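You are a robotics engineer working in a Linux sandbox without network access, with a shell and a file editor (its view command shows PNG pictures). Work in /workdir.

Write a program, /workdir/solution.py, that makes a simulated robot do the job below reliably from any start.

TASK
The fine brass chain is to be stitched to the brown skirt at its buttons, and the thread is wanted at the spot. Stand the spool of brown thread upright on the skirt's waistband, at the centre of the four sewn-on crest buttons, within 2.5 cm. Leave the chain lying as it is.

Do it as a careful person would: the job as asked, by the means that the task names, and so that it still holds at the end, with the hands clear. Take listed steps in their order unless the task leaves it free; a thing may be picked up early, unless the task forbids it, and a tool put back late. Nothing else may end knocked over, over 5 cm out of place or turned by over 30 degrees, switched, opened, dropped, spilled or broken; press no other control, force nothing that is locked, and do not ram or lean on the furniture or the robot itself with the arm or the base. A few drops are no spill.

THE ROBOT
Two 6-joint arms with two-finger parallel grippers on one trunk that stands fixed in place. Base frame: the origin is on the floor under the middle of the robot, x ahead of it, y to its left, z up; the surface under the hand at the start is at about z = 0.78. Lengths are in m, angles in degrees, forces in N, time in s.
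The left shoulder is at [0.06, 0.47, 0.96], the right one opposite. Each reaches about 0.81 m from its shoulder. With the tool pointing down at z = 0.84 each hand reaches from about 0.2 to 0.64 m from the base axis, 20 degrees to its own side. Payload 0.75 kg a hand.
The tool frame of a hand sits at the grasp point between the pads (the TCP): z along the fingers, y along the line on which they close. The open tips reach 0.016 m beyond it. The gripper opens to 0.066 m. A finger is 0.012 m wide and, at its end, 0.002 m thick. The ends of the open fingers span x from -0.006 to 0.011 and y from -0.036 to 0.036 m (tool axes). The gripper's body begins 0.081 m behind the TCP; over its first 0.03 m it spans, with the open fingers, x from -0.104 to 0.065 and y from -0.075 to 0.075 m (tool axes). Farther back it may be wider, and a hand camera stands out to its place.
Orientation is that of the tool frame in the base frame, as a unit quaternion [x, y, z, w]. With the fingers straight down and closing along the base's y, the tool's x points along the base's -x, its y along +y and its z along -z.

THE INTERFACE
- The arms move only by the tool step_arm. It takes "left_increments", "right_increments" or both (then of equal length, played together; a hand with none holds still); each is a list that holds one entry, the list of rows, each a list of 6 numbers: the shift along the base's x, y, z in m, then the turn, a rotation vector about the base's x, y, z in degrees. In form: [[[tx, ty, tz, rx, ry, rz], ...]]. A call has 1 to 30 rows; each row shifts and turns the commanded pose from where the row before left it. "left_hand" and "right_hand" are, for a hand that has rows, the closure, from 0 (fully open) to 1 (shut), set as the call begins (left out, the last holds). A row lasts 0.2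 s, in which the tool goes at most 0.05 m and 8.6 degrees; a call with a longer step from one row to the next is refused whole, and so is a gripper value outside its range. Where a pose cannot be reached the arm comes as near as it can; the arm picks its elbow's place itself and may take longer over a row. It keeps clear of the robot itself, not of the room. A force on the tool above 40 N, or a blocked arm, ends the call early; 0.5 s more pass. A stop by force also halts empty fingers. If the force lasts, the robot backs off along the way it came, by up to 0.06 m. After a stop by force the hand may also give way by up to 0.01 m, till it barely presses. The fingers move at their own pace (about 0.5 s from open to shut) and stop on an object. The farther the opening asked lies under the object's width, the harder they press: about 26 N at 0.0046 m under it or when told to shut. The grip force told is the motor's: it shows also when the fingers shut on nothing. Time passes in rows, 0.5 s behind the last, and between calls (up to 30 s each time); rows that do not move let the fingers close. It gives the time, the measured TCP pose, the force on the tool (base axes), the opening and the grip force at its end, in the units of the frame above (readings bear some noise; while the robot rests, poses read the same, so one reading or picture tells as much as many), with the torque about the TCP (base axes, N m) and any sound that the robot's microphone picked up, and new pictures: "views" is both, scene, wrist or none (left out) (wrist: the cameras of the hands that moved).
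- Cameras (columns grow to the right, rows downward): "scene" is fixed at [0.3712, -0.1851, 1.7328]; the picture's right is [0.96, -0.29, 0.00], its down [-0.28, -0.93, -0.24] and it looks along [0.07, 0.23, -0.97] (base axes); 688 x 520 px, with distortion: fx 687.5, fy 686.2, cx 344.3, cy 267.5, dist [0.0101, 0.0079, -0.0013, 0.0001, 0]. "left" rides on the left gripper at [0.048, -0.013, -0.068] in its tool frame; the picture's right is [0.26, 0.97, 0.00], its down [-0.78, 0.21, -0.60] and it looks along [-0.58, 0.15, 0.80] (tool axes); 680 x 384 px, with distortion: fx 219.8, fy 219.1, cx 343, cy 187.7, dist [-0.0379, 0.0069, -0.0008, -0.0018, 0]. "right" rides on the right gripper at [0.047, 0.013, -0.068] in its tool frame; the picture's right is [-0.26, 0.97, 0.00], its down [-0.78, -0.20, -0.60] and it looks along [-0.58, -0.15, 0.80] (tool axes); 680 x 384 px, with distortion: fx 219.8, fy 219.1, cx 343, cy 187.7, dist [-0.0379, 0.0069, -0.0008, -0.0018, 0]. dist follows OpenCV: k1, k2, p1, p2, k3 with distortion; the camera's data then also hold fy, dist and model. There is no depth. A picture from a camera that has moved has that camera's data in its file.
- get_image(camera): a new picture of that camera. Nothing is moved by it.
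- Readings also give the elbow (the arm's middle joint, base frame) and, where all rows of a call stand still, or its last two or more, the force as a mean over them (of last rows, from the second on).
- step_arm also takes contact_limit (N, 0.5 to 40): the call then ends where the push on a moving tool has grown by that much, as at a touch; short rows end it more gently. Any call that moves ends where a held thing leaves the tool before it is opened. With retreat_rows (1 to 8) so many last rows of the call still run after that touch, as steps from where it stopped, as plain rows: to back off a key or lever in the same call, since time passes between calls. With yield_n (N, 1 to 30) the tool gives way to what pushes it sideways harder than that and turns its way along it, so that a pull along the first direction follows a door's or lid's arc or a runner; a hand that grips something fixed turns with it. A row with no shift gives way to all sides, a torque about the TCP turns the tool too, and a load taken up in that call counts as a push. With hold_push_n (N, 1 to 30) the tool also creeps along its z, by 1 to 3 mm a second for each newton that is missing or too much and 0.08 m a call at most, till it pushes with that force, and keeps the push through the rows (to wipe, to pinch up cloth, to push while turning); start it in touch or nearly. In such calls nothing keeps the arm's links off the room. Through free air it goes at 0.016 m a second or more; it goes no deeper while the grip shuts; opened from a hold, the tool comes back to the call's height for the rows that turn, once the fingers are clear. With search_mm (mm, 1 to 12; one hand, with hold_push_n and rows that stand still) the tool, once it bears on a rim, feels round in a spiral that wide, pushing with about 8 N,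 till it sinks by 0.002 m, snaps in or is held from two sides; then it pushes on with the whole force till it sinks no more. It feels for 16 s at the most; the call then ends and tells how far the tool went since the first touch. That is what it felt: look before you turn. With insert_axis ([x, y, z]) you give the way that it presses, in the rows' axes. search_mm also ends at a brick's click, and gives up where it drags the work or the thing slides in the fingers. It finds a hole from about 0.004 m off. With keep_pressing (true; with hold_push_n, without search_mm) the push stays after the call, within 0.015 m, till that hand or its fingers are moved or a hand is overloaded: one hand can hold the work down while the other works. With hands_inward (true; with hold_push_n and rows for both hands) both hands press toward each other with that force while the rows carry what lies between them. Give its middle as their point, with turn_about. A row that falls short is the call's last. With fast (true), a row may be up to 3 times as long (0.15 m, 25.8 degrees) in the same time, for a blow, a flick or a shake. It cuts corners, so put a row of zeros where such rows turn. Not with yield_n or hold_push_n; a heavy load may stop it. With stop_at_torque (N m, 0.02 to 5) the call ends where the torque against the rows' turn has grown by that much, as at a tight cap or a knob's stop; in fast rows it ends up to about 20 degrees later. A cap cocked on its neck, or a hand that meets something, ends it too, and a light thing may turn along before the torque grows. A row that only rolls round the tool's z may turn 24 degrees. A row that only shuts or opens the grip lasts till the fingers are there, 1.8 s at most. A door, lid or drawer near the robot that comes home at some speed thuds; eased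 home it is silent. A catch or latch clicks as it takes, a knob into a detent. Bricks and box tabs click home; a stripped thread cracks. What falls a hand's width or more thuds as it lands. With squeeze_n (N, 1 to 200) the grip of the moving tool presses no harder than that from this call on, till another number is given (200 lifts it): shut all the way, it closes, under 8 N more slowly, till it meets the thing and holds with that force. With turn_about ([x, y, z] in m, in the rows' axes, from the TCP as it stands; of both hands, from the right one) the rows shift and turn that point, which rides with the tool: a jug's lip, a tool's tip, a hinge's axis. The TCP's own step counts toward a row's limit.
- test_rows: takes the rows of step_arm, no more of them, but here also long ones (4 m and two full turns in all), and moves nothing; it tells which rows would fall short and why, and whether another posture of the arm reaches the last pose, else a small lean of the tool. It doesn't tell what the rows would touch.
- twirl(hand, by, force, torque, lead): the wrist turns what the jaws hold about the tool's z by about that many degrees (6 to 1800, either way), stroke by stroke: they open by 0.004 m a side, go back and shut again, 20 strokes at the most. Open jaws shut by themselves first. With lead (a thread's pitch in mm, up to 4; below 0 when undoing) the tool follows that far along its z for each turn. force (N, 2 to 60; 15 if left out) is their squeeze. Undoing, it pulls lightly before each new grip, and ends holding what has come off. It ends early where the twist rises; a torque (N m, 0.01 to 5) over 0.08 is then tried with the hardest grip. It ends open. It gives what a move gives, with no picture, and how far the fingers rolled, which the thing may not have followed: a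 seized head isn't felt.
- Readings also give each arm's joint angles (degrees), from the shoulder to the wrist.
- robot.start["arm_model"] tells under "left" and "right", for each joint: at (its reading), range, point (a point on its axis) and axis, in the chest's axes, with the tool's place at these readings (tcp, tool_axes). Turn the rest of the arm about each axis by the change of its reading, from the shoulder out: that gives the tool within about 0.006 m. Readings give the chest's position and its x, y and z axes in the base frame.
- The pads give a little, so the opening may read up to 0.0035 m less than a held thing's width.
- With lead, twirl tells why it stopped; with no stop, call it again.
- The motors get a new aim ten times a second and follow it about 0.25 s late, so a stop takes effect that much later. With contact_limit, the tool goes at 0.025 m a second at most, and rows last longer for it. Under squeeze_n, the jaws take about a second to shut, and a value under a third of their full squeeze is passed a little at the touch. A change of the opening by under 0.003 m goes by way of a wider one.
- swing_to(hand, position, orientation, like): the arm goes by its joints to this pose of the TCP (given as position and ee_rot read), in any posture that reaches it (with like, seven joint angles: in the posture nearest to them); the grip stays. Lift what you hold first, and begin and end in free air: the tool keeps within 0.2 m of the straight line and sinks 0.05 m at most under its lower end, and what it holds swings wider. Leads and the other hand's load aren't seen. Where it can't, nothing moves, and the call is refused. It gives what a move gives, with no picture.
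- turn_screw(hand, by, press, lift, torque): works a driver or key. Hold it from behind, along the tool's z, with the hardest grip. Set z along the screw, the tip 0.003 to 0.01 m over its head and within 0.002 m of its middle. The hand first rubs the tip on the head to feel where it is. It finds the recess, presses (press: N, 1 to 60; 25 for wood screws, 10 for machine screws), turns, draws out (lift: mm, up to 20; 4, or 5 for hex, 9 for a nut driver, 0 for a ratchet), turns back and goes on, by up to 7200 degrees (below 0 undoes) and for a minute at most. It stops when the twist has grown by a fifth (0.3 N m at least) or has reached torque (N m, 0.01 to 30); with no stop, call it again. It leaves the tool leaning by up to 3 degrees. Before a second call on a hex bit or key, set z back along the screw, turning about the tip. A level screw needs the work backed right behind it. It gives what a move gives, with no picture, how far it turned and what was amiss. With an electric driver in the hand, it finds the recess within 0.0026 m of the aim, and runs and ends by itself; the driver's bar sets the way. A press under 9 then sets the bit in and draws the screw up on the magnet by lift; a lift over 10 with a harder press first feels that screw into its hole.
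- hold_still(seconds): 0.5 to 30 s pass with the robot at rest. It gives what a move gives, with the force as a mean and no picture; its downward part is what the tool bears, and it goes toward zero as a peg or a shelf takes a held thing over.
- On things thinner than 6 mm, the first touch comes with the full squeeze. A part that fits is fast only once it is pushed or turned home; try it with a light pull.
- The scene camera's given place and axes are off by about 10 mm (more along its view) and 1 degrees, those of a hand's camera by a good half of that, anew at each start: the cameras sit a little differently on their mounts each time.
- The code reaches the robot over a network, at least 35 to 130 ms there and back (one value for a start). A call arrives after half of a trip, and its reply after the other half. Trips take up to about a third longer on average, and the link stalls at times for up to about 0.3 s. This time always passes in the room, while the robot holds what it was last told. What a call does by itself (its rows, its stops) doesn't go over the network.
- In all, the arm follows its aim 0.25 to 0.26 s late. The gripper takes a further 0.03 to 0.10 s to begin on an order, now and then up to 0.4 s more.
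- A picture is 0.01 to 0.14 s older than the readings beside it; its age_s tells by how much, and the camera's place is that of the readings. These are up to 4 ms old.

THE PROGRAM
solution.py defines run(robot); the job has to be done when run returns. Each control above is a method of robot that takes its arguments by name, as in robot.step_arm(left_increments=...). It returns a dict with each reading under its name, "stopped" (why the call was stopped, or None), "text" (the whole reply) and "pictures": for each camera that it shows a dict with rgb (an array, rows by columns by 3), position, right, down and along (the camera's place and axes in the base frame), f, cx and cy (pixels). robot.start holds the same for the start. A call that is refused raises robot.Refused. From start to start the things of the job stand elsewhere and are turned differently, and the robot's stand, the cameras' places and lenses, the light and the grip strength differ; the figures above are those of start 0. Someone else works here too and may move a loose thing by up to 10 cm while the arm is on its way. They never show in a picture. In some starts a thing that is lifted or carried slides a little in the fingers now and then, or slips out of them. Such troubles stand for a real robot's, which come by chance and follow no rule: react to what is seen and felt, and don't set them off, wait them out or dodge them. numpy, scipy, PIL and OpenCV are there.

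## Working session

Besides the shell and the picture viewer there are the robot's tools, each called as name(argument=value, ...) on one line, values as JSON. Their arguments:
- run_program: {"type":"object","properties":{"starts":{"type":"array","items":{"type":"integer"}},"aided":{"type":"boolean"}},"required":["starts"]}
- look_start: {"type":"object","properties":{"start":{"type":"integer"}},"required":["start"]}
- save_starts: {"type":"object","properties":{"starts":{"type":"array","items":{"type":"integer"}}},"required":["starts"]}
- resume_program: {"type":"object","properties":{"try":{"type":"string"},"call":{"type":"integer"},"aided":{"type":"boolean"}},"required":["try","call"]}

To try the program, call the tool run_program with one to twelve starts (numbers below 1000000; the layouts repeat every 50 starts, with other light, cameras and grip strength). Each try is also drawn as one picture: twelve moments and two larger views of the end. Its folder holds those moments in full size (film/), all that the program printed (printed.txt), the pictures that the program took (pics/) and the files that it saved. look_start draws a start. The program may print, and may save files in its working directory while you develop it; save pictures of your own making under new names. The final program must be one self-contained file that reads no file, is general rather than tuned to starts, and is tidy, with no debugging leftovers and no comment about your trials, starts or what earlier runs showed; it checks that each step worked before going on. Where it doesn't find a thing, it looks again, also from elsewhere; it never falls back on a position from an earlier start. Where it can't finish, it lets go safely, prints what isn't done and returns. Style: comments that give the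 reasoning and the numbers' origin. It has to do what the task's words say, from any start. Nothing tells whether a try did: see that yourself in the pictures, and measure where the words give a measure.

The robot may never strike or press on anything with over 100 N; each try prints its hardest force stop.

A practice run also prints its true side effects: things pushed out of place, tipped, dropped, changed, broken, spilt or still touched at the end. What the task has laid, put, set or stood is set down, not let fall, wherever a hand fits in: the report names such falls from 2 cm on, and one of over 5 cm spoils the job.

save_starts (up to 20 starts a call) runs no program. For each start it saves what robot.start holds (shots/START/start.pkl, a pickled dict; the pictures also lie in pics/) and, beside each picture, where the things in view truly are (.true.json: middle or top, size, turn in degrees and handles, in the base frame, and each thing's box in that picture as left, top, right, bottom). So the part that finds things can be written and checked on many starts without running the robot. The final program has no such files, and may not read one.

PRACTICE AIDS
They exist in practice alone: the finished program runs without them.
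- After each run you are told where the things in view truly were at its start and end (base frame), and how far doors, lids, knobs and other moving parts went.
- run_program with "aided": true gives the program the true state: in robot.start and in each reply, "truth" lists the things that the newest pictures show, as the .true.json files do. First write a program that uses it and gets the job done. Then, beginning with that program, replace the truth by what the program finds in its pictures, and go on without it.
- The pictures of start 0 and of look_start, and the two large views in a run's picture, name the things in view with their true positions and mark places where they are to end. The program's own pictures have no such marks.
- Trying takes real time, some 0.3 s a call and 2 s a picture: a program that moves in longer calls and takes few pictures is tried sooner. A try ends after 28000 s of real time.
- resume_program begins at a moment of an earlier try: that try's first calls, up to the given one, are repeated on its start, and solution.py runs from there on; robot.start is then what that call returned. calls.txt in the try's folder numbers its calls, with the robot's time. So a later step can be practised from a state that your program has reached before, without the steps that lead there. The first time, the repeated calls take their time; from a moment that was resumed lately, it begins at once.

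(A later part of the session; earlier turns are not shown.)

run_program(starts=[59,61,62,63,64,65,66,67])

```text
start 59: the program ran to its end; ended at 83 s after 51 calls; force stops 0; side effects: none; picture: runs/025_start59/film.png
truly, at the start (base frame, m): thread spool middle [0.37, 0.086, 0.801], turned 16.0 degrees; gathered skirt middle [0.742, -0.105, 0.786], its own corners [[0.598, 0.048, 0.789], [0.614, -0.262, 0.789], [0.997, -0.377, 0.783], [0.99, 0.156, 0.783]], 100% lying open; fine brass chain middle [0.668, -0.038, 0.788]; spare crest button middle [0.515, 0.26, 0.785], turned 40.0 degrees; spare crest button middle [0.53, 0.3, 0.785], turned -70.0 degrees; sewn crest button middle [0.627, -0.155, 0.787], turned -93.0 degrees; sewn crest button middle [0.62, -0.061, 0.786], turned -89.0 degrees; spare crest button middle [0.585, 0.31, 0.785], turned -150.0 degrees; sewn crest button middle [0.661, -0.154, 0.786], turned -97.0 degrees; sewn crest button middle [0.655, -0.059, 0.786], turned -58.0 degrees
truly, at the end (base frame, m): thread spool middle [0.652, -0.11, 0.805], turned -19.0 degrees; gathered skirt middle [0.742, -0.105, 0.786], its own corners [[0.598, 0.048, 0.789], [0.614, -0.262, 0.789], [0.997, -0.377, 0.783], [0.99, 0.156, 0.783]], 100% lying open; fine brass chain middle [0.668, -0.038, 0.788]; spare crest button middle [0.515, 0.26, 0.785], turned 40.0 degrees; spare crest button middle [0.53, 0.3, 0.785], turned -70.0 degrees; spare crest button middle [0.585, 0.31, 0.785], turned -150.0 degrees; white dish middle [0.54, 0.46, 0.79], turned -90.0 degrees; large cog charm middle [0.585, -0.485, 0.783], turned -90.0 degrees; sewn crest button middle [0.627, -0.155, 0.787], turned -93.0 degrees; small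 cog charm middle [0.61, -0.518, 0.783], turned -65.0 degrees
truly, parts that move: chain-nose pliers grip turns from 17 (shut) to 0 (open) degrees: 17 at the start, 17 to 17 on the way, 17 at the end; chain-nose pliers grip turns from 17 (shut) to 0 (open) degrees: 17 at the start, 17 to 17 on the way, 17 at the end; chain-nose pliers grip turns from 21 (shut) to 0 (open) degrees: 20.8 at the start, 20.8 to 20.8 on the way, 20.8 at the end; chain-nose pliers grip turns from 21 (shut) to 0 (open) degrees: 20.8 at the start, 20.8 to 20.8 on the way, 20.8 at the end
Trouble: the spool is no longer where it was seen.
Done: the spool stands 11 mm from the buttons' centre.

start 61: the program ran to its end; ended at 58 s after 42 calls; force stops 0; side effects: none; picture: runs/025_start61/film.png
truly, at the start (base frame, m): thread spool middle [0.313, -0.041, 0.801], turned -97.0 degrees; gathered skirt middle [0.742, -0.155, 0.786], its own corners [[0.598, -0.002, 0.789], [0.614, -0.312, 0.789], [0.997, -0.427, 0.783], [0.99, 0.106, 0.783]], 100% lying open; fine brass chain middle [0.668, -0.088, 0.788]; spare crest button middle [0.515, 0.21, 0.785], turned 40.0 degrees; spare crest button middle [0.53, 0.25, 0.785], turned -70.0 degrees; sewn crest button middle [0.627, -0.205, 0.787], turned -93.0 degrees; sewn crest button middle [0.62, -0.111, 0.786], turned -89.0 degrees; sewn crest button middle [0.661, -0.204, 0.786], turned -97.0 degrees; spare crest button middle [0.585, 0.26, 0.785], turned -150.0 degrees; sewn crest button middle [0.655, -0.109, 0.786], turned -58.0 degrees; chain-nose pliers grip middle [0.714, -0.272, 0.788], turned to 20.8 degrees (shut 21.0, open 0.0); chain-nose pliers middle [0.73, -0.255, 0.787], turned 135.0 degrees
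truly, at the end (base frame, m): thread spool middle [0.649, -0.155, 0.805], turned -140.0 degrees; gathered skirt middle [0.742, -0.155, 0.786], its own corners [[0.598, -0.002, 0.789], [0.614, -0.312, 0.789], [0.997, -0.427, 0.783], [0.99, 0.106, 0.783]], 100% lying open; fine brass chain middle [0.668, -0.088, 0.788]; spare crest button middle [0.515, 0.21, 0.785], turned 40.0 degrees; spare crest button middle [0.53, 0.25, 0.785], turned -70.0 degrees; white dish middle [0.54, 0.41, 0.79], turned -90.0 degrees; spare crest button middle [0.585, 0.26, 0.785], turned -150.0 degrees; sewn crest button middle [0.627, -0.205, 0.787], turned -93.0 degrees; large cog charm middle [0.585, -0.535, 0.783], turned -90.0 degrees; sewn crest button middle [0.62, -0.111, 0.786], turned -89.0 degrees; sewn crest button middle [0.661, -0.204, 0.786], turned -97.0 degrees
truly, parts that move: chain-nose pliers grip turns from 21 (shut) to 0 (open) degrees: 20.8 at the start, 20.8 to 20.8 on the way, 20.8 at the end; chain-nose pliers grip turns from 17 (shut) to 0 (open) degrees: 17 at the start, 17 to 17 on the way, 17 at the end; chain-nose pliers grip turns from 21 (shut) to 0 (open) degrees: 20.8 at the start, 20.8 to 20.8 on the way, 20.8 at the end; chain-nose pliers grip turns from 17 (shut) to 0 (open) degrees: 17 at the start, 17 to 17 on the way, 17 at the end
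Done: the spool stands 8 mm from the buttons' centre.

start 62: the program ran to its end; ended at 64 s after 42 calls; force stops 0; side effects: none; picture: runs/025_start62/film.png
truly, at the start (base frame, m): thread spool middle [0.394, 0.069, 0.801], turned 46.0 degrees; gathered skirt middle [0.742, -0.105, 0.786], its own corners [[0.598, 0.048, 0.789], [0.614, -0.261, 0.789], [0.997, -0.377, 0.783], [0.99, 0.156, 0.783]], 100% lying open; fine brass chain middle [0.668, -0.038, 0.788]; spare crest button middle [0.515, 0.26, 0.785], turned 40.0 degrees; spare crest button middle [0.53, 0.3, 0.785], turned -70.0 degrees; sewn crest button middle [0.627, -0.155, 0.787], turned -93.0 degrees; sewn crest button middle [0.62, -0.061, 0.786], turned -89.0 degrees; spare crest button middle [0.585, 0.31, 0.785], turned -150.0 degrees; sewn crest button middle [0.661, -0.154, 0.786], turned -97.0 degrees; sewn crest button middle [0.655, -0.059, 0.786], turned -58.0 degrees
truly, at the end (base frame, m): thread spool middle [0.648, -0.105, 0.805], turned -4.0 degrees; gathered skirt middle [0.742, -0.105, 0.786], its own corners [[0.598, 0.048, 0.789], [0.614, -0.261, 0.789], [0.997, -0.377, 0.783], [0.99, 0.156, 0.783]], 100% lying open; fine brass chain middle [0.668, -0.038, 0.788]; spare crest button middle [0.515, 0.26, 0.785], turned 40.0 degrees; spare crest button middle [0.53, 0.3, 0.785], turned -70.0 degrees; spare crest button middle [0.585, 0.31, 0.785], turned -150.0 degrees; white dish middle [0.54, 0.46, 0.79], turned -90.0 degrees; large cog charm middle [0.585, -0.485, 0.783], turned -90.0 degrees; sewn crest button middle [0.627, -0.155, 0.787], turned -93.0 degrees; small cog charm middle [0.61, -0.518, 0.783], turned -65.0 degrees
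truly, parts that move: chain-nose pliers grip turns from 17 (shut) to 0 (open) degrees: 17 at the start, 17 to 17 on the way, 17 at the end; chain-nose pliers grip turns from 21 (shut) to 0 (open) degrees: 20.8 at the start, 20.8 to 20.8 on the way, 20.8 at the end; chain-nose pliers grip turns from 21 (shut) to 0 (open) degrees: 20.8 at the start, 20.8 to 20.8 on the way, 20.8 at the end
Done: the spool stands 7 mm from the buttons' centre.

start 63: the program ran to its end; ended at 57 s after 40 calls; force stops 0; side effects: none; picture: runs/025_start63/film.png
truly, at the start (base frame, m): thread spool middle [0.37, -0.001, 0.801], turned -51.0 degrees; gathered skirt middle [0.742, -0.155, 0.786], its own corners [[0.598, -0.002, 0.789], [0.614, -0.312, 0.789], [0.997, -0.427, 0.783], [0.99, 0.106, 0.783]], 100% lying open; fine brass chain middle [0.668, -0.088, 0.788]; spare crest button middle [0.515, 0.21, 0.785], turned 40.0 degrees; spare crest button middle [0.53, 0.25, 0.785], turned -70.0 degrees; sewn crest button middle [0.627, -0.205, 0.787], turned -93.0 degrees; sewn crest button middle [0.62, -0.111, 0.786], turned -89.0 degrees
truly, at the end (base frame, m): thread spool middle [0.653, -0.16, 0.805], turned -90.0 degrees; gathered skirt middle [0.742, -0.155, 0.786], its own corners [[0.598, -0.002, 0.789], [0.614, -0.312, 0.789], [0.997, -0.427, 0.783], [0.99, 0.106, 0.783]], 100% lying open; fine brass chain middle [0.668, -0.088, 0.788]; spare crest button middle [0.515, 0.21, 0.785], turned 40.0 degrees; spare crest button middle [0.53, 0.25, 0.785], turned -70.0 degrees; white dish middle [0.54, 0.41, 0.79], turned -90.0 degrees; spare crest button middle [0.585, 0.26, 0.785], turned -150.0 degrees; sewn crest button middle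 [0.627, -0.205, 0.787], turned -93.0 degrees; sewn crest button middle [0.62, -0.111, 0.786], turned -89.0 degrees; large cog charm middle [0.585, -0.535, 0.783], turned -90.0 degrees; sewn crest button middle [0.661, -0.204, 0.786], turned -97.0 degrees
truly, parts that move: chain-nose pliers grip turns from 17 (shut) to 0 (open) degrees: 17 at the start, 17 to 17 on the way, 17 at the end; chain-nose pliers grip turns from 21 (shut) to 0 (open) degrees: 20.8 at the start, 20.8 to 20.8 on the way, 20.8 at the end; chain-nose pliers grip turns from 21 (shut) to 0 (open) degrees: 20.8 at the start, 20.8 to 20.8 on the way, 20.8 at the end
Done: the spool stands 12 mm from the buttons' centre.

start 64: the program ran to its end; ended at 55 s after 40 calls; force stops 0; side effects: none; picture: runs/025_start64/film.png
truly, at the start (base frame, m): thread spool middle [0.369, -0.008, 0.801], turned 157.0 degrees; gathered skirt middle [0.742, -0.105, 0.786], its own corners [[0.598, 0.048, 0.789], [0.614, -0.262, 0.789], [0.997, -0.377, 0.783], [0.99, 0.156, 0.783]], 100% lying open; fine brass chain middle [0.668, -0.038, 0.788]; spare crest button middle [0.515, 0.26, 0.785], turned 40.0 degrees; sewn crest button middle [0.627, -0.155, 0.787], turned -93.0 degrees; spare crest button middle [0.53, 0.3, 0.785], turned -70.0 degrees; sewn crest button middle [0.62, -0.061, 0.786], turned -89.0 degrees; sewn crest button middle [0.661, -0.154, 0.786], turned -97.0 degrees; sewn crest button middle [0.655, -0.059, 0.786], turned -58.0 degrees; spare crest button middle [0.585, 0.31, 0.785], turned -150.0 degrees; large cog charm middle [0.585, -0.485, 0.783], turned -90.0 degrees; chain-nose pliers grip middle [0.714, -0.222, 0.788], turned to 20.8 degrees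 (shut 21.0, open 0.0); chain-nose pliers middle [0.73, -0.205, 0.787], turned 135.0 degrees; small cog charm middle [0.61, -0.518, 0.783], turned -65.0 degrees; large cog charm middle [0.64, -0.492, 0.783], turned -40.0 degrees
truly, at the end (base frame, m): thread spool middle [0.645, -0.105, 0.805], turned 120.0 degrees; gathered skirt middle [0.742, -0.105, 0.786], its own corners [[0.598, 0.048, 0.789], [0.614, -0.262, 0.789], [0.997, -0.377, 0.783], [0.99, 0.155, 0.783]], 100% lying open; fine brass chain middle [0.668, -0.038, 0.788]; spare crest button middle [0.515, 0.26, 0.785], turned 40.0 degrees; spare crest button middle [0.53, 0.3, 0.785], turned -70.0 degrees; spare crest button middle [0.585, 0.31, 0.785], turned -150.0 degrees; white dish middle [0.54, 0.46, 0.79], turned -90.0 degrees; large cog charm middle [0.585, -0.485, 0.783], turned -90.0 degrees; sewn crest button middle [0.627, -0.155, 0.787], turned -93.0 degrees
truly, parts that move: chain-nose pliers grip turns from 21 (shut) to 0 (open) degrees: 20.8 at the start, 20.8 to 20.8 on the way, 20.8 at the end; chain-nose pliers grip turns from 21 (shut) to 0 (open) degrees: 20.8 at the start, 20.8 to 20.8 on the way, 20.8 at the end; chain-nose pliers grip turns from 17 (shut) to 0 (open) degrees: 17 at the start, 17 to 17 on the way, 17 at the end
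Done: the spool stands 4 mm from the buttons' centre.

start 65: the program ran to its end; ended at 67 s after 48 calls; force stops 0; side effects: none; picture: runs/025_start65/film.png
truly, at the start (base frame, m): thread spool middle [0.361, 0.031, 0.801], turned 76.0 degrees; gathered skirt middle [0.742, -0.105, 0.786], its own corners [[0.598, 0.048, 0.789], [0.614, -0.262, 0.789], [0.997, -0.377, 0.783], [0.99, 0.156, 0.783]], 100% lying open; fine brass chain middle [0.668, -0.038, 0.788]; sewn crest button middle [0.627, -0.155, 0.787], turned -93.0 degrees; sewn crest button middle [0.62, -0.061, 0.786], turned -89.0 degrees; spare crest button middle [0.515, 0.26, 0.785], turned 40.0 degrees; sewn crest button middle [0.661, -0.154, 0.786], turned -97.0 degrees; sewn crest button middle [0.655, -0.059, 0.786], turned -58.0 degrees; spare crest button middle [0.53, 0.3, 0.785], turned -70.0 degrees
truly, at the end (base frame, m): thread spool middle [0.651, -0.106, 0.805], turned 42.0 degrees; gathered skirt middle [0.742, -0.105, 0.786], its own corners [[0.598, 0.048, 0.789], [0.614, -0.262, 0.789], [0.997, -0.377, 0.783], [0.99, 0.155, 0.783]], 100% lying open; fine brass chain middle [0.668, -0.038, 0.788]; spare crest button middle [0.515, 0.26, 0.785], turned 40.0 degrees; spare crest button middle [0.53, 0.3, 0.785], turned -70.0 degrees; white dish middle [0.54, 0.46, 0.79], turned -90.0 degrees; spare crest button middle [0.585, 0.31, 0.785], turned -150.0 degrees; large cog charm middle [0.585, -0.485, 0.783], turned -90.0 degrees; sewn crest button middle [0.627, -0.155, 0.787], turned -93.0 degrees
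truly, parts that move: chain-nose pliers grip turns from 17 (shut) to 0 (open) degrees: 17 at the start, 17 to 17 on the way, 17 at the end; chain-nose pliers grip turns from 21 (shut) to 0 (open) degrees: 20.8 at the start, 20.8 to 20.8 on the way, 20.8 at the end; chain-nose pliers grip turns from 17 (shut) to 0 (open) degrees: 17 at the start, 17 to 17 on the way, 17 at the end
Done: the spool stands 10 mm from the buttons' centre.

start 66: the program ran to its end; ended at 79 s after 52 calls; force stops 0; side effects: none; picture: runs/025_start66/film.png
truly, at the start (base frame, m): thread spool middle [0.329, 0.021, 0.801], turned -11.0 degrees; gathered skirt middle [0.742, -0.155, 0.786], its own corners [[0.598, -0.002, 0.789], [0.614, -0.312, 0.789], [0.997, -0.427, 0.783], [0.99, 0.106, 0.783]], 100% lying open; fine brass chain middle [0.668, -0.088, 0.788]; spare crest button middle [0.515, 0.21, 0.785], turned 40.0 degrees; spare crest button middle [0.53, 0.25, 0.785], turned -70.0 degrees; sewn crest button middle [0.627, -0.205, 0.787], turned -93.0 degrees; spare crest button middle [0.585, 0.26, 0.785], turned -150.0 degrees; sewn crest button middle [0.62, -0.111, 0.786], turned -89.0 degrees; sewn crest button middle [0.661, -0.204, 0.786], turned -97.0 degrees; sewn crest button middle [0.655, -0.109, 0.786], turned -58.0 degrees; chain-nose pliers middle [0.714, -0.036, 0.788], turned -103.0 degrees; chain-nose pliers grip middle [0.714, -0.272, 0.788], turned to 20.8 degrees (shut 21.0, open 0.0); white dish middle [0.54, 0.41, 0.79], turned -90.0 degrees; chain-nose pliers grip middle [0.735, -0.039, 0.788], turned to 17.0 degrees (shut 17.0, open 0.0); large cog charm middle [0.585, -0.535, 0.783], turned -90.0 degrees; chain-nose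 pliers middle [0.73, -0.255, 0.787], turned 135.0 degrees
truly, at the end (base frame, m): thread spool middle [0.652, -0.153, 0.805], turned -45.0 degrees; gathered skirt middle [0.742, -0.155, 0.786], its own corners [[0.598, -0.002, 0.789], [0.614, -0.312, 0.789], [0.997, -0.427, 0.783], [0.99, 0.106, 0.783]], 100% lying open; fine brass chain middle [0.668, -0.088, 0.788]; spare crest button middle [0.515, 0.21, 0.785], turned 40.0 degrees; spare crest button middle [0.53, 0.25, 0.785], turned -70.0 degrees; white dish middle [0.54, 0.41, 0.79], turned -90.0 degrees; spare crest button middle [0.585, 0.26, 0.785], turned -150.0 degrees; sewn crest button middle [0.627, -0.205, 0.787], turned -93.0 degrees; sewn crest button middle [0.62, -0.111, 0.786], turned -89.0 degrees; sewn crest button middle [0.661, -0.204, 0.786], turned -97.0 degrees; large cog charm middle [0.585, -0.535, 0.783], turned -90.0 degrees
truly, parts that move: chain-nose pliers grip turns from 21 (shut) to 0 (open) degrees: 20.8 at the start, 20.8 to 20.8 on the way, 20.8 at the end; chain-nose pliers grip turns from 17 (shut) to 0 (open) degrees: 17 at the start, 17 to 17 on the way, 17 at the end; chain-nose pliers grip turns from 21 (shut) to 0 (open) degrees: 20.8 at the start, 20.8 to 20.8 on the way, 20.8 at the end; chain-nose pliers grip turns from 17 (shut) to 0 (open) degrees: 17 at the start, 17 to 17 on the way, 17 at the end
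Trouble: the spool is no longer where it was seen.
Done: the spool stands 11 mm from the buttons' centre.

start 67: the program ran to its end; ended at 59 s after 41 calls; force stops 0; side effects: none; picture: runs/025_start67/film.png
truly, at the start (base frame, m): thread spool middle [0.343, -0.039, 0.801], turned 53.0 degrees; gathered skirt middle [0.742, -0.105, 0.786], its own corners [[0.598, 0.048, 0.789], [0.614, -0.262, 0.789], [0.997, -0.377, 0.783], [0.99, 0.156, 0.783]], 100% lying open; fine brass chain middle [0.668, -0.038, 0.788]; spare crest button middle [0.515, 0.26, 0.785], turned 40.0 degrees; spare crest button middle [0.53, 0.3, 0.785], turned -70.0 degrees; sewn crest button middle [0.627, -0.155, 0.787], turned -93.0 degrees; sewn crest button middle [0.62, -0.061, 0.786], turned -89.0 degrees; spare crest button middle [0.585, 0.31, 0.785], turned -150.0 degrees; sewn crest button middle [0.661, -0.154, 0.786], turned -97.0 degrees; sewn crest button middle [0.655, -0.059, 0.786], turned -58.0 degrees; chain-nose pliers middle [0.714, 0.014, 0.788], turned -103.0 degrees; chain-nose pliers grip middle [0.714, -0.222, 0.788], turned to 20.8 degrees (shut 21.0, open 0.0)
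truly, at the end (base frame, m): thread spool middle [0.648, -0.106, 0.805], turned 10.0 degrees; gathered skirt middle [0.742, -0.105, 0.786], its own corners [[0.598, 0.048, 0.789], [0.614, -0.262, 0.789], [0.997, -0.377, 0.783], [0.99, 0.155, 0.783]], 100% lying open; fine brass chain middle [0.668, -0.038, 0.788]; spare crest button middle [0.515, 0.26, 0.785], turned 40.0 degrees; spare crest button middle [0.53, 0.3, 0.785], turned -70.0 degrees; spare crest button middle [0.585, 0.31, 0.785], turned -150.0 degrees; white dish middle [0.54, 0.46, 0.79], turned -90.0 degrees; large cog charm middle [0.585, -0.485, 0.783], turned -90.0 degrees; sewn crest button middle [0.627, -0.155, 0.787], turned -93.0 degrees
truly, parts that move: chain-nose pliers grip turns from 21 (shut) to 0 (open) degrees: 20.8 at the start, 20.8 to 20.8 on the way, 20.8 at the end; chain-nose pliers grip turns from 21 (shut) to 0 (open) degrees: 20.8 at the start, 20.8 to 20.8 on the way, 20.8 at the end; chain-nose pliers grip turns from 17 (shut) to 0 (open) degrees: 17 at the start, 17 to 17 on the way, 17 at the end
Done: the spool stands 9 mm from the buttons' centre.
```

run_program(starts=[68,69,70,71,72,73,74,75,76,77,78,79])

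```text
start 68: the program ran to its end; ended at 58 s after 41 calls; force stops 0; side effects: none; picture: runs/026_start68/film.png
truly, at the start (base frame, m): thread spool middle [0.323, 0.019, 0.801], turned 29.0 degrees; gathered skirt middle [0.742, -0.105, 0.786], its own corners [[0.598, 0.048, 0.789], [0.614, -0.261, 0.789], [0.997, -0.377, 0.783], [0.99, 0.156, 0.783]], 100% lying open; fine brass chain middle [0.668, -0.038, 0.788]; sewn crest button middle [0.627, -0.155, 0.787], turned -93.0 degrees; sewn crest button middle [0.62, -0.061, 0.786], turned -89.0 degrees; sewn crest button middle [0.661, -0.154, 0.786], turned -97.0 degrees; sewn crest button middle [0.655, -0.059, 0.786], turned -58.0 degrees; spare crest button middle [0.515, 0.26, 0.785], turned 40.0 degrees; spare crest button middle [0.53, 0.3, 0.785], turned -70.0 degrees
truly, at the end (base frame, m): thread spool middle [0.652, -0.11, 0.805], turned -2.0 degrees; gathered skirt middle [0.742, -0.105, 0.786], its own corners [[0.598, 0.048, 0.789], [0.614, -0.261, 0.789], [0.997, -0.377, 0.783], [0.99, 0.156, 0.783]], 100% lying open; fine brass chain middle [0.668, -0.038, 0.788]; spare crest button middle [0.515, 0.26, 0.785], turned 40.0 degrees; spare crest button middle [0.53, 0.3, 0.785], turned -70.0 degrees; spare crest button middle [0.585, 0.31, 0.785], turned -150.0 degrees; white dish middle [0.54, 0.46, 0.79], turned -90.0 degrees; large cog charm middle [0.585, -0.485, 0.783], turned -90.0 degrees; sewn crest button middle [0.627, -0.155, 0.787], turned -93.0 degrees; small cog charm middle [0.61, -0.518, 0.783], turned -65.0 degrees
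truly, parts that move: chain-nose pliers grip turns from 17 (shut) to 0 (open) degrees: 17 at the start, 17 to 17 on the way, 17 at the end; chain-nose pliers grip turns from 17 (shut) to 0 (open) degrees: 17 at the start, 17 to 17 on the way, 17 at the end; chain-nose pliers grip turns from 21 (shut) to 0 (open) degrees: 20.8 at the start, 20.8 to 20.8 on the way, 20.8 at the end; chain-nose pliers grip turns from 21 (shut) to 0 (open) degrees: 20.8 at the start, 20.8 to 20.8 on the way, 20.8 at the end
Done: the spool stands 13 mm from the buttons' centre.

start 69: the program ran to its end; ended at 59 s after 43 calls; force stops 0; side effects: none; picture: runs/026_start69/film.png
truly, at the start (base frame, m): thread spool middle [0.411, 0.031, 0.801], turned 147.0 degrees; gathered skirt middle [0.742, -0.105, 0.786], its own corners [[0.598, 0.048, 0.789], [0.614, -0.262, 0.789], [0.997, -0.377, 0.783], [0.99, 0.156, 0.783]], 100% lying open; fine brass chain middle [0.668, -0.038, 0.788]; spare crest button middle [0.515, 0.26, 0.785], turned 40.0 degrees; spare crest button middle [0.53, 0.3, 0.785], turned -70.0 degrees; sewn crest button middle [0.627, -0.155, 0.787], turned -93.0 degrees
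truly, at the end (base frame, m): thread spool middle [0.647, -0.108, 0.805], turned 103.0 degrees; gathered skirt middle [0.742, -0.105, 0.786], its own corners [[0.598, 0.048, 0.789], [0.614, -0.262, 0.789], [0.997, -0.377, 0.783], [0.99, 0.156, 0.783]], 100% lying open; fine brass chain middle [0.668, -0.038, 0.788]; spare crest button middle [0.515, 0.26, 0.785], turned 40.0 degrees; spare crest button middle [0.53, 0.3, 0.785], turned -70.0 degrees; spare crest button middle [0.585, 0.31, 0.785], turned -150.0 degrees; white dish middle [0.54, 0.46, 0.79], turned -90.0 degrees; large cog charm middle [0.585, -0.485, 0.783], turned -90.0 degrees; sewn crest button middle [0.627, -0.155, 0.787], turned -93.0 degrees; small cog charm middle [0.61, -0.518, 0.783], turned -65.0 degrees
truly, parts that move: chain-nose pliers grip turns from 17 (shut) to 0 (open) degrees: 17 at the start, 17 to 17 on the way, 17 at the end; chain-nose pliers grip turns from 21 (shut) to 0 (open) degrees: 20.8 at the start, 20.8 to 20.8 on the way, 20.8 at the end; chain-nose pliers grip turns from 21 (shut) to 0 (open) degrees: 20.8 at the start, 20.8 to 20.8 on the way, 20.8 at the end
Done: the spool stands 5 mm from the buttons' centre.

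start 70: the program ran to its end; ended at 96 s after 60 calls; force stops 0; side effects: none; picture: runs/026_start70/film.png
truly, at the start (base frame, m): thread spool middle [0.333, -0.03, 0.801], turned 135.0 degrees; gathered skirt middle [0.742, -0.105, 0.786], its own corners [[0.598, 0.048, 0.789], [0.614, -0.261, 0.789], [0.997, -0.377, 0.783], [0.99, 0.156, 0.783]], 100% lying open; fine brass chain middle [0.668, -0.038, 0.788]; sewn crest button middle [0.627, -0.155, 0.787], turned -93.0 degrees; sewn crest button middle [0.62, -0.061, 0.786], turned -89.0 degrees; spare crest button middle [0.515, 0.26, 0.785], turned 40.0 degrees; sewn crest button middle [0.661, -0.154, 0.786], turned -97.0 degrees; sewn crest button middle [0.655, -0.059, 0.786], turned -58.0 degrees
truly, at the end (base frame, m): thread spool middle [0.646, -0.107, 0.805], turned 64.0 degrees; gathered skirt middle [0.742, -0.105, 0.786], its own corners [[0.598, 0.048, 0.789], [0.614, -0.261, 0.789], [0.997, -0.377, 0.783], [0.99, 0.156, 0.783]], 100% lying open; fine brass chain middle [0.668, -0.038, 0.788]; spare crest button middle [0.515, 0.26, 0.785], turned 40.0 degrees; spare crest button middle [0.53, 0.3, 0.785], turned -70.0 degrees; spare crest button middle [0.585, 0.31, 0.785], turned -150.0 degrees; white dish middle [0.54, 0.46, 0.79], turned -90.0 degrees; large cog charm middle [0.585, -0.485, 0.783], turned -90.0 degrees; sewn crest button middle [0.627, -0.155, 0.787], turned -93.0 degrees
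truly, parts that move: chain-nose pliers grip turns from 21 (shut) to 0 (open) degrees: 20.8 at the start, 20.8 to 20.8 on the way, 20.8 at the end; chain-nose pliers grip turns from 17 (shut) to 0 (open) degrees: 17 at the start, 17 to 17 on the way, 17 at the end; chain-nose pliers grip turns from 21 (shut) to 0 (open) degrees: 20.8 at the start, 20.8 to 20.8 on the way, 20.8 at the end
Trouble: the spool is no longer where it was seen.
Trouble: the spool is out of the right hand's reach.
Done: the spool stands 4 mm from the buttons' centre.

start 71: the program ran to its end; ended at 60 s after 43 calls; force stops 0; side effects: none; picture: runs/026_start71/film.png
truly, at the start (base frame, m): thread spool middle [0.427, 0.052, 0.801], turned 126.0 degrees; gathered skirt middle [0.742, -0.105, 0.786], its own corners [[0.598, 0.048, 0.789], [0.614, -0.262, 0.789], [0.997, -0.377, 0.783], [0.99, 0.156, 0.783]], 100% lying open; fine brass chain middle [0.668, -0.038, 0.788]; spare crest button middle [0.515, 0.26, 0.785], turned 40.0 degrees; sewn crest button middle [0.627, -0.155, 0.787], turned -93.0 degrees; spare crest button middle [0.53, 0.3, 0.785], turned -70.0 degrees; sewn crest button middle [0.62, -0.061, 0.786], turned -89.0 degrees; sewn crest button middle [0.661, -0.154, 0.786], turned -97.0 degrees; spare crest button middle [0.585, 0.31, 0.785], turned -150.0 degrees; sewn crest button middle [0.655, -0.059, 0.786], turned -58.0 degrees; chain-nose pliers grip middle [0.714, -0.222, 0.788], turned to 20.8 degrees (shut 21.0, open 0.0); large cog charm middle [0.585, -0.485, 0.783], turned -90.0 degrees; chain-nose pliers middle [0.73, -0.205, 0.787], turned 135.0 degrees
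truly, at the end (base frame, m): thread spool middle [0.648, -0.103, 0.805], turned 91.0 degrees; gathered skirt middle [0.742, -0.105, 0.786], its own corners [[0.598, 0.048, 0.789], [0.614, -0.262, 0.789], [0.997, -0.377, 0.783], [0.99, 0.155, 0.783]], 100% lying open; fine brass chain middle [0.668, -0.038, 0.788]; spare crest button middle [0.515, 0.26, 0.785], turned 40.0 degrees; spare crest button middle [0.53, 0.3, 0.785], turned -70.0 degrees; spare crest button middle [0.585, 0.31, 0.785], turned -150.0 degrees; white dish middle [0.54, 0.46, 0.79], turned -90.0 degrees; large cog charm middle [0.585, -0.485, 0.783], turned -90.0 degrees; sewn crest button middle [0.627, -0.155, 0.787], turned -93.0 degrees; small cog charm middle [0.61, -0.518, 0.783], turned -65.0 degrees
truly, parts that move: chain-nose pliers grip turns from 21 (shut) to 0 (open) degrees: 20.8 at the start, 20.8 to 20.8 on the way, 20.8 at the end; chain-nose pliers grip turns from 17 (shut) to 0 (open) degrees: 17 at the start, 17 to 17 on the way, 17 at the end; chain-nose pliers grip turns from 21 (shut) to 0 (open) degrees: 20.8 at the start, 20.8 to 20.8 on the way, 20.8 at the end
Done: the spool stands 9 mm from the buttons' centre.

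start 72: the program ran to its end; ended at 71 s after 50 calls; force stops 0; side effects: none; picture: runs/026_start72/film.png
truly, at the start (base frame, m): thread spool middle [0.34, 0.065, 0.801], turned 107.0 degrees; gathered skirt middle [0.742, -0.105, 0.786], its own corners [[0.598, 0.048, 0.789], [0.614, -0.262, 0.789], [0.997, -0.377, 0.783], [0.99, 0.156, 0.783]], 100% lying open; fine brass chain middle [0.668, -0.038, 0.788]; spare crest button middle [0.515, 0.26, 0.785], turned 40.0 degrees; spare crest button middle [0.53, 0.3, 0.785], turned -70.0 degrees; spare crest button middle [0.585, 0.31, 0.785], turned -150.0 degrees; sewn crest button middle [0.62, -0.061, 0.786], turned -89.0 degrees
truly, at the end (base frame, m): thread spool middle [0.646, -0.105, 0.805], turned 52.0 degrees; gathered skirt middle [0.742, -0.105, 0.786], its own corners [[0.598, 0.048, 0.789], [0.614, -0.262, 0.789], [0.997, -0.377, 0.783], [0.99, 0.155, 0.783]], 100% lying open; fine brass chain middle [0.668, -0.038, 0.788]; spare crest button middle [0.515, 0.26, 0.785], turned 40.0 degrees; spare crest button middle [0.53, 0.3, 0.785], turned -70.0 degrees; spare crest button middle [0.585, 0.31, 0.785], turned -150.0 degrees; white dish middle [0.54, 0.46, 0.79], turned -90.0 degrees; large cog charm middle [0.585, -0.485, 0.783], turned -90.0 degrees; sewn crest button middle [0.627, -0.155, 0.787], turned -93.0 degrees
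truly, parts that move: chain-nose pliers grip turns from 17 (shut) to 0 (open) degrees: 17 at the start, 17 to 17 on the way, 17 at the end; chain-nose pliers grip turns from 21 (shut) to 0 (open) degrees: 20.8 at the start, 20.8 to 20.8 on the way, 20.8 at the end; chain-nose pliers grip turns from 17 (shut) to 0 (open) degrees: 17 at the start, 17 to 17 on the way, 17 at the end; chain-nose pliers grip turns from 21 (shut) to 0 (open) degrees: 20.8 at the start, 20.8 to 20.8 on the way, 20.8 at the end
Done: the spool stands 5 mm from the buttons' centre.

start 73: the program ran to its end; ended at 57 s after 40 calls; force stops 0; side effects: none; picture: runs/026_start73/film.png
truly, at the start (base frame, m): thread spool middle [0.395, 0.002, 0.801], turned -5.0 degrees; gathered skirt middle [0.742, -0.105, 0.786], its own corners [[0.598, 0.048, 0.789], [0.614, -0.262, 0.789], [0.997, -0.377, 0.783], [0.99, 0.156, 0.783]], 100% lying open; fine brass chain middle [0.668, -0.038, 0.788]; spare crest button middle [0.515, 0.26, 0.785], turned 40.0 degrees; spare crest button middle [0.53, 0.3, 0.785], turned -70.0 degrees; sewn crest button middle [0.627, -0.155, 0.787], turned -93.0 degrees; spare crest button middle [0.585, 0.31, 0.785], turned -150.0 degrees; sewn crest button middle [0.62, -0.061, 0.786], turned -89.0 degrees; sewn crest button middle [0.661, -0.154, 0.786], turned -97.0 degrees; sewn crest button middle [0.655, -0.059, 0.786], turned -58.0 degrees; chain-nose pliers grip middle [0.714, -0.222, 0.788], turned to 20.8 degrees (shut 21.0, open 0.0)
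truly, at the end (base frame, m): thread spool middle [0.648, -0.103, 0.805], turned -45.0 degrees; gathered skirt middle [0.742, -0.105, 0.786], its own corners [[0.598, 0.048, 0.789], [0.614, -0.262, 0.789], [0.997, -0.377, 0.783], [0.99, 0.155, 0.783]], 100% lying open; fine brass chain middle [0.668, -0.038, 0.788]; spare crest button middle [0.515, 0.26, 0.785], turned 40.0 degrees; spare crest button middle [0.53, 0.3, 0.785], turned -70.0 degrees; spare crest button middle [0.585, 0.31, 0.785], turned -150.0 degrees; white dish middle [0.54, 0.46, 0.79], turned -90.0 degrees; large cog charm middle [0.585, -0.485, 0.783], turned -90.0 degrees; sewn crest button middle [0.627, -0.155, 0.787], turned -93.0 degrees; small cog charm middle [0.61, -0.518, 0.783], turned -65.0 degrees
truly, parts that move: chain-nose pliers grip turns from 21 (shut) to 0 (open) degrees: 20.8 at the start, 20.8 to 20.8 on the way, 20.8 at the end; chain-nose pliers grip turns from 21 (shut) to 0 (open) degrees: 20.8 at the start, 20.8 to 20.8 on the way, 20.8 at the end; chain-nose pliers grip turns from 17 (shut) to 0 (open) degrees: 17 at the start, 17 to 17 on the way, 17 at the end
Done: the spool stands 9 mm from the buttons' centre.

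start 74: the program ran to its end; ended at 88 s after 60 calls; force stops 0; side effects: none; picture: runs/026_start74/film.png
truly, at the start (base frame, m): thread spool middle [0.405, 0.148, 0.801], turned -168.0 degrees; gathered skirt middle [0.742, -0.105, 0.786], its own corners [[0.598, 0.048, 0.789], [0.614, -0.261, 0.789], [0.997, -0.377, 0.783], [0.99, 0.156, 0.783]], 100% lying open; fine brass chain middle [0.668, -0.038, 0.788]; sewn crest button middle [0.627, -0.155, 0.787], turned -93.0 degrees; sewn crest button middle [0.62, -0.061, 0.786], turned -89.0 degrees; sewn crest button middle [0.661, -0.154, 0.786], turned -97.0 degrees; sewn crest button middle [0.655, -0.059, 0.786], turned -58.0 degrees; spare crest button middle [0.515, 0.26, 0.785], turned 40.0 degrees; chain-nose pliers grip middle [0.714, -0.221, 0.788], turned to 20.8 degrees (shut 21.0, open 0.0); chain-nose pliers middle [0.73, -0.205, 0.787], turned 135.0 degrees; spare crest button middle [0.53, 0.3, 0.785], turned -70.0 degrees; chain-nose pliers middle [0.714, 0.014, 0.788], turned -103.0 degrees; large cog charm middle [0.585, -0.485, 0.783], turned -90.0 degrees; chain-nose pliers grip middle [0.735, 0.011, 0.788], turned to 17.0 degrees (shut 17.0, open 0.0); spare crest button middle [0.585, 0.31, 0.785], turned -150.0 degrees; gridded craft mat middle [0.785, -0.1, 0.781], turned -90.0 degrees
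truly, at the end (base frame, m): thread spool middle [0.65, -0.11, 0.805], turned 173.0 degrees; gathered skirt middle [0.742, -0.105, 0.786], its own corners [[0.598, 0.048, 0.789], [0.614, -0.261, 0.789], [0.997, -0.377, 0.783], [0.99, 0.156, 0.783]], 100% lying open; fine brass chain middle [0.668, -0.038, 0.788]; spare crest button middle [0.515, 0.26, 0.785], turned 40.0 degrees; spare crest button middle [0.53, 0.3, 0.785], turned -70.0 degrees; spare crest button middle [0.585, 0.31, 0.785], turned -150.0 degrees; white dish middle [0.54, 0.46, 0.79], turned -90.0 degrees; large cog charm middle [0.585, -0.485, 0.783], turned -90.0 degrees; sewn crest button middle [0.627, -0.155, 0.787], turned -93.0 degrees
truly, parts that move: chain-nose pliers grip turns from 21 (shut) to 0 (open) degrees: 20.8 at the start, 20.8 to 20.8 on the way, 20.8 at the end; chain-nose pliers grip turns from 17 (shut) to 0 (open) degrees: 17 at the start, 17 to 17 on the way, 17 at the end; chain-nose pliers grip turns from 17 (shut) to 0 (open) degrees: 17 at the start, 17 to 17 on the way, 17 at the end; chain-nose pliers grip turns from 21 (shut) to 0 (open) degrees: 20.8 at the start, 20.8 to 20.8 on the way, 20.8 at the end
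Trouble: the spool is no longer where it was seen.
Done: the spool stands 10 mm from the buttons' centre.

start 75: the program ran to its end; ended at 59 s after 40 calls; force stops 0; side effects: none; picture: runs/026_start75/film.png
truly, at the start (base frame, m): thread spool middle [0.395, 0.068, 0.801], turned -135.0 degrees; gathered skirt middle [0.742, -0.105, 0.786], its own corners [[0.598, 0.048, 0.789], [0.614, -0.262, 0.789], [0.997, -0.377, 0.783], [0.99, 0.156, 0.783]], 100% lying open; fine brass chain middle [0.668, -0.038, 0.788]; spare crest button middle [0.515, 0.26, 0.785], turned 40.0 degrees; spare crest button middle [0.53, 0.3, 0.785], turned -70.0 degrees; spare crest button middle [0.585, 0.31, 0.785], turned -150.0 degrees; sewn crest button middle [0.62, -0.061, 0.786], turned -89.0 degrees; white dish middle [0.54, 0.46, 0.79], turned -90.0 degrees; sewn crest button middle [0.655, -0.059, 0.786], turned -58.0 degrees; chain-nose pliers middle [0.714, 0.014, 0.788], turned -103.0 degrees; marking chalk middle [0.723, 0.283, 0.786], turned -70.0 degrees; chain-nose pliers grip middle [0.735, 0.011, 0.788], turned to 17.0 degrees (shut 17.0, open 0.0); sewn crest button middle [0.627, -0.155, 0.787], turned -93.0 degrees
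truly, at the end (base frame, m): thread spool middle [0.648, -0.106, 0.805], turned -175.0 degrees; gathered skirt middle [0.742, -0.105, 0.786], its own corners [[0.598, 0.048, 0.789], [0.614, -0.262, 0.789], [0.997, -0.377, 0.783], [0.99, 0.156, 0.783]], 100% lying open; fine brass chain middle [0.668, -0.038, 0.788]; spare crest button middle [0.515, 0.26, 0.785], turned 40.0 degrees; spare crest button middle [0.53, 0.3, 0.785], turned -70.0 degrees; white dish middle [0.54, 0.46, 0.79], turned -90.0 degrees; spare crest button middle [0.585, 0.31, 0.785], turned -150.0 degrees; large cog charm middle [0.585, -0.485, 0.783], turned -90.0 degrees; sewn crest button middle [0.627, -0.155, 0.787], turned -93.0 degrees; small cog charm middle [0.61, -0.518, 0.783], turned -65.0 degrees
truly, parts that move: chain-nose pliers grip turns from 17 (shut) to 0 (open) degrees: 17 at the start, 17 to 17 on the way, 17 at the end; chain-nose pliers grip turns from 17 (shut) to 0 (open) degrees: 17 at the start, 17 to 17 on the way, 17 at the end; chain-nose pliers grip turns from 21 (shut) to 0 (open) degrees: 20.8 at the start, 20.8 to 20.8 on the way, 20.8 at the end; chain-nose pliers grip turns from 21 (shut) to 0 (open) degrees: 20.8 at the start, 20.8 to 20.8 on the way, 20.8 at the end
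Done: the spool stands 6 mm from the buttons' centre.

start 76: the program ran to its end; ended at 57 s after 41 calls; force stops 0; side effects: none; picture: runs/026_start76/film.png
truly, at the start (base frame, m): thread spool middle [0.406, -0.037, 0.801], turned 173.0 degrees; gathered skirt middle [0.742, -0.105, 0.786], its own corners [[0.598, 0.048, 0.789], [0.614, -0.262, 0.789], [0.997, -0.377, 0.783], [0.99, 0.156, 0.783]], 100% lying open; fine brass chain middle [0.668, -0.038, 0.788]; sewn crest button middle [0.627, -0.155, 0.787], turned -93.0 degrees; sewn crest button middle [0.62, -0.061, 0.786], turned -89.0 degrees; sewn crest button middle [0.661, -0.154, 0.786], turned -97.0 degrees; sewn crest button middle [0.655, -0.059, 0.786], turned -58.0 degrees; spare crest button middle [0.515, 0.26, 0.785], turned 40.0 degrees; chain-nose pliers grip middle [0.714, -0.222, 0.788], turned to 20.8 degrees (shut 21.0, open 0.0); spare crest button middle [0.53, 0.3, 0.785], turned -70.0 degrees; chain-nose pliers middle [0.73, -0.205, 0.787], turned 135.0 degrees
truly, at the end (base frame, m): thread spool middle [0.649, -0.105, 0.805], turned 129.0 degrees; gathered skirt middle [0.742, -0.105, 0.786], its own corners [[0.598, 0.048, 0.789], [0.614, -0.262, 0.789], [0.997, -0.377, 0.783], [0.99, 0.155, 0.783]], 100% lying open; fine brass chain middle [0.668, -0.038, 0.788]; spare crest button middle [0.515, 0.26, 0.785], turned 40.0 degrees; spare crest button middle [0.53, 0.3, 0.785], turned -70.0 degrees; spare crest button middle [0.585, 0.31, 0.785], turned -150.0 degrees; white dish middle [0.54, 0.46, 0.79], turned -90.0 degrees; large cog charm middle [0.585, -0.485, 0.783], turned -90.0 degrees; sewn crest button middle [0.627, -0.155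, 0.787], turned -93.0 degrees
truly, parts that move: chain-nose pliers grip turns from 21 (shut) to 0 (open) degrees: 20.8 at the start, 20.8 to 20.8 on the way, 20.8 at the end; chain-nose pliers grip turns from 21 (shut) to 0 (open) degrees: 20.8 at the start, 20.8 to 20.8 on the way, 20.8 at the end; chain-nose pliers grip turns from 17 (shut) to 0 (open) degrees: 17 at the start, 17 to 17 on the way, 17 at the end
Done: the spool stands 9 mm from the buttons' centre.

start 77: the program ran to its end; ended at 61 s after 42 calls; force stops 0; side effects: none; picture: runs/026_start77/film.png
truly, at the start (base frame, m): thread spool middle [0.364, 0.068, 0.801], turned 129.0 degrees; gathered skirt middle [0.742, -0.105, 0.786], its own corners [[0.598, 0.048, 0.789], [0.614, -0.261, 0.789], [0.997, -0.377, 0.783], [0.99, 0.156, 0.783]], 100% lying open; fine brass chain middle [0.668, -0.038, 0.788]; sewn crest button middle [0.62, -0.061, 0.786], turned -89.0 degrees; sewn crest button middle [0.627, -0.155, 0.787], turned -93.0 degrees; sewn crest button middle [0.655, -0.059, 0.786], turned -58.0 degrees; sewn crest button middle [0.661, -0.154, 0.786], turned -97.0 degrees; spare crest button middle [0.515, 0.26, 0.785], turned 40.0 degrees; spare crest button middle [0.53, 0.3, 0.785], turned -70.0 degrees
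truly, at the end (base frame, m): thread spool middle [0.651, -0.109, 0.805], turned 92.0 degrees; gathered skirt middle [0.742, -0.105, 0.786], its own corners [[0.598, 0.048, 0.789], [0.614, -0.261, 0.789], [0.997, -0.377, 0.783], [0.99, 0.156, 0.783]], 100% lying open; fine brass chain middle [0.668, -0.038, 0.788]; spare crest button middle [0.515, 0.26, 0.785], turned 40.0 degrees; spare crest button middle [0.53, 0.3, 0.785], turned -70.0 degrees; white dish middle [0.54, 0.46, 0.79], turned -90.0 degrees; spare crest button middle [0.585, 0.31, 0.785], turned -150.0 degrees; large cog charm middle [0.585, -0.485, 0.783], turned -90.0 degrees; sewn crest button middle [0.627, -0.155, 0.787], turned -93.0 degrees
truly, parts that move: chain-nose pliers grip turns from 17 (shut) to 0 (open) degrees: 17 at the start, 17 to 17 on the way, 17 at the end; chain-nose pliers grip turns from 21 (shut) to 0 (open) degrees: 20.8 at the start, 20.8 to 20.8 on the way, 20.8 at the end; chain-nose pliers grip turns from 17 (shut) to 0 (open) degrees: 17 at the start, 17 to 17 on the way, 17 at the end; chain-nose pliers grip turns from 21 (shut) to 0 (open) degrees: 20.8 at the start, 20.8 to 20.8 on the way, 20.8 at the end
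Done: the spool stands 10 mm from the buttons' centre.

start 78: the program ran to its end; ended at 57 s after 41 calls; force stops 0; side effects: none; picture: runs/026_start78/film.png
truly, at the start (base frame, m): thread spool middle [0.404, -0.004, 0.801], turned 10.0 degrees; gathered skirt middle [0.742, -0.105, 0.786], its own corners [[0.598, 0.048, 0.789], [0.614, -0.262, 0.789], [0.997, -0.377, 0.783], [0.99, 0.156, 0.783]], 100% lying open; fine brass chain middle [0.668, -0.038, 0.788]; spare crest button middle [0.515, 0.26, 0.785], turned 40.0 degrees; spare crest button middle [0.53, 0.3, 0.785], turned -70.0 degrees; sewn crest button middle [0.627, -0.155, 0.787], turned -93.0 degrees; sewn crest button middle [0.62, -0.061, 0.786], turned -89.0 degrees; sewn crest button middle [0.661, -0.154, 0.786], turned -97.0 degrees; spare crest button middle [0.585, 0.31, 0.785], turned -150.0 degrees; sewn crest button middle [0.655, -0.059, 0.786], turned -58.0 degrees; chain-nose pliers grip middle [0.714, -0.222, 0.788], turned to 20.8 degrees (shut 21.0, open 0.0); chain-nose pliers middle [0.714, 0.014, 0.788], turned -103.0 degrees; chain-nose pliers middle [0.73, -0.205, 0.787], turned 135.0 degrees; chain-nose pliers grip middle [0.735, 0.011, 0.788], turned to 17.0 degrees (shut 17.0, open 0.0)
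truly, at the end (base frame, m): thread spool middle [0.648, -0.105, 0.805], turned -25.0 degrees; gathered skirt middle [0.742, -0.105, 0.786], its own corners [[0.598, 0.048, 0.789], [0.614, -0.262, 0.789], [0.997, -0.377, 0.783], [0.99, 0.156, 0.783]], 100% lying open; fine brass chain middle [0.668, -0.038, 0.788]; spare crest button middle [0.515, 0.26, 0.785], turned 40.0 degrees; spare crest button middle [0.53, 0.3, 0.785], turned -70.0 degrees; spare crest button middle [0.585, 0.31, 0.785], turned -150.0 degrees; white dish middle [0.54, 0.46, 0.79], turned -90.0 degrees; large cog charm middle [0.585, -0.485, 0.783], turned -90.0 degrees; sewn crest button middle [0.627, -0.155, 0.787], turned -93.0 degrees
truly, parts that move: chain-nose pliers grip turns from 21 (shut) to 0 (open) degrees: 20.8 at the start, 20.8 to 20.8 on the way, 20.8 at the end; chain-nose pliers grip turns from 17 (shut) to 0 (open) degrees: 17 at the start, 17 to 17 on the way, 17 at the end; chain-nose pliers grip turns from 21 (shut) to 0 (open) degrees: 20.8 at the start, 20.8 to 20.8 on the way, 20.8 at the end
Done: the spool stands 9 mm from the buttons' centre.

start 79: the program ran to its end; ended at 57 s after 41 calls; force stops 0; side effects: none; picture: runs/026_start79/film.png
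truly, at the start (base frame, m): thread spool middle [0.397, 0.038, 0.801], turned -116.0 degrees; gathered skirt middle [0.742, -0.105, 0.786], its own corners [[0.598, 0.048, 0.789], [0.614, -0.262, 0.789], [0.997, -0.377, 0.783], [0.99, 0.156, 0.783]], 100% lying open; fine brass chain middle [0.668, -0.038, 0.788]; sewn crest button middle [0.627, -0.155, 0.787], turned -93.0 degrees; sewn crest button middle [0.62, -0.061, 0.786], turned -89.0 degrees; sewn crest button middle [0.661, -0.154, 0.786], turned -97.0 degrees; spare crest button middle [0.515, 0.26, 0.785], turned 40.0 degrees; sewn crest button middle [0.655, -0.059, 0.786], turned -58.0 degrees; chain-nose pliers grip middle [0.714, -0.222, 0.788], turned to 20.8 degrees (shut 21.0, open 0.0); spare crest button middle [0.53, 0.3, 0.785], turned -70.0 degrees
truly, at the end (base frame, m): thread spool middle [0.651, -0.107, 0.805], turned -162.0 degrees; gathered skirt middle [0.742, -0.105, 0.786], its own corners [[0.598, 0.048, 0.789], [0.614, -0.262, 0.789], [0.997, -0.377, 0.783], [0.99, 0.156, 0.783]], 100% lying open; fine brass chain middle [0.668, -0.038, 0.788]; spare crest button middle [0.515, 0.26, 0.785], turned 40.0 degrees; spare crest button middle [0.53, 0.3, 0.785], turned -70.0 degrees; spare crest button middle [0.585, 0.31, 0.785], turned -150.0 degrees; white dish middle [0.54, 0.46, 0.79], turned -90.0 degrees; large cog charm middle [0.585, -0.485, 0.783], turned -90.0 degrees; sewn crest button middle [0.627, -0.155, 0.787], turned -93.0 degrees; small cog charm middle [0.61, -0.518, 0.783], turned -65.0 degrees
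truly, parts that move: chain-nose pliers grip turns from 21 (shut) to 0 (open) degrees: 20.8 at the start, 20.8 to 20.8 on the way, 20.8 at the end; chain-nose pliers grip turns from 17 (shut) to 0 (open) degrees: 17 at the start, 17 to 17 on the way, 17 at the end; chain-nose pliers grip turns from 21 (shut) to 0 (open) degrees: 20.8 at the start, 20.8 to 20.8 on the way, 20.8 at the end
Done: the spool stands 10 mm from the buttons' centre.
```

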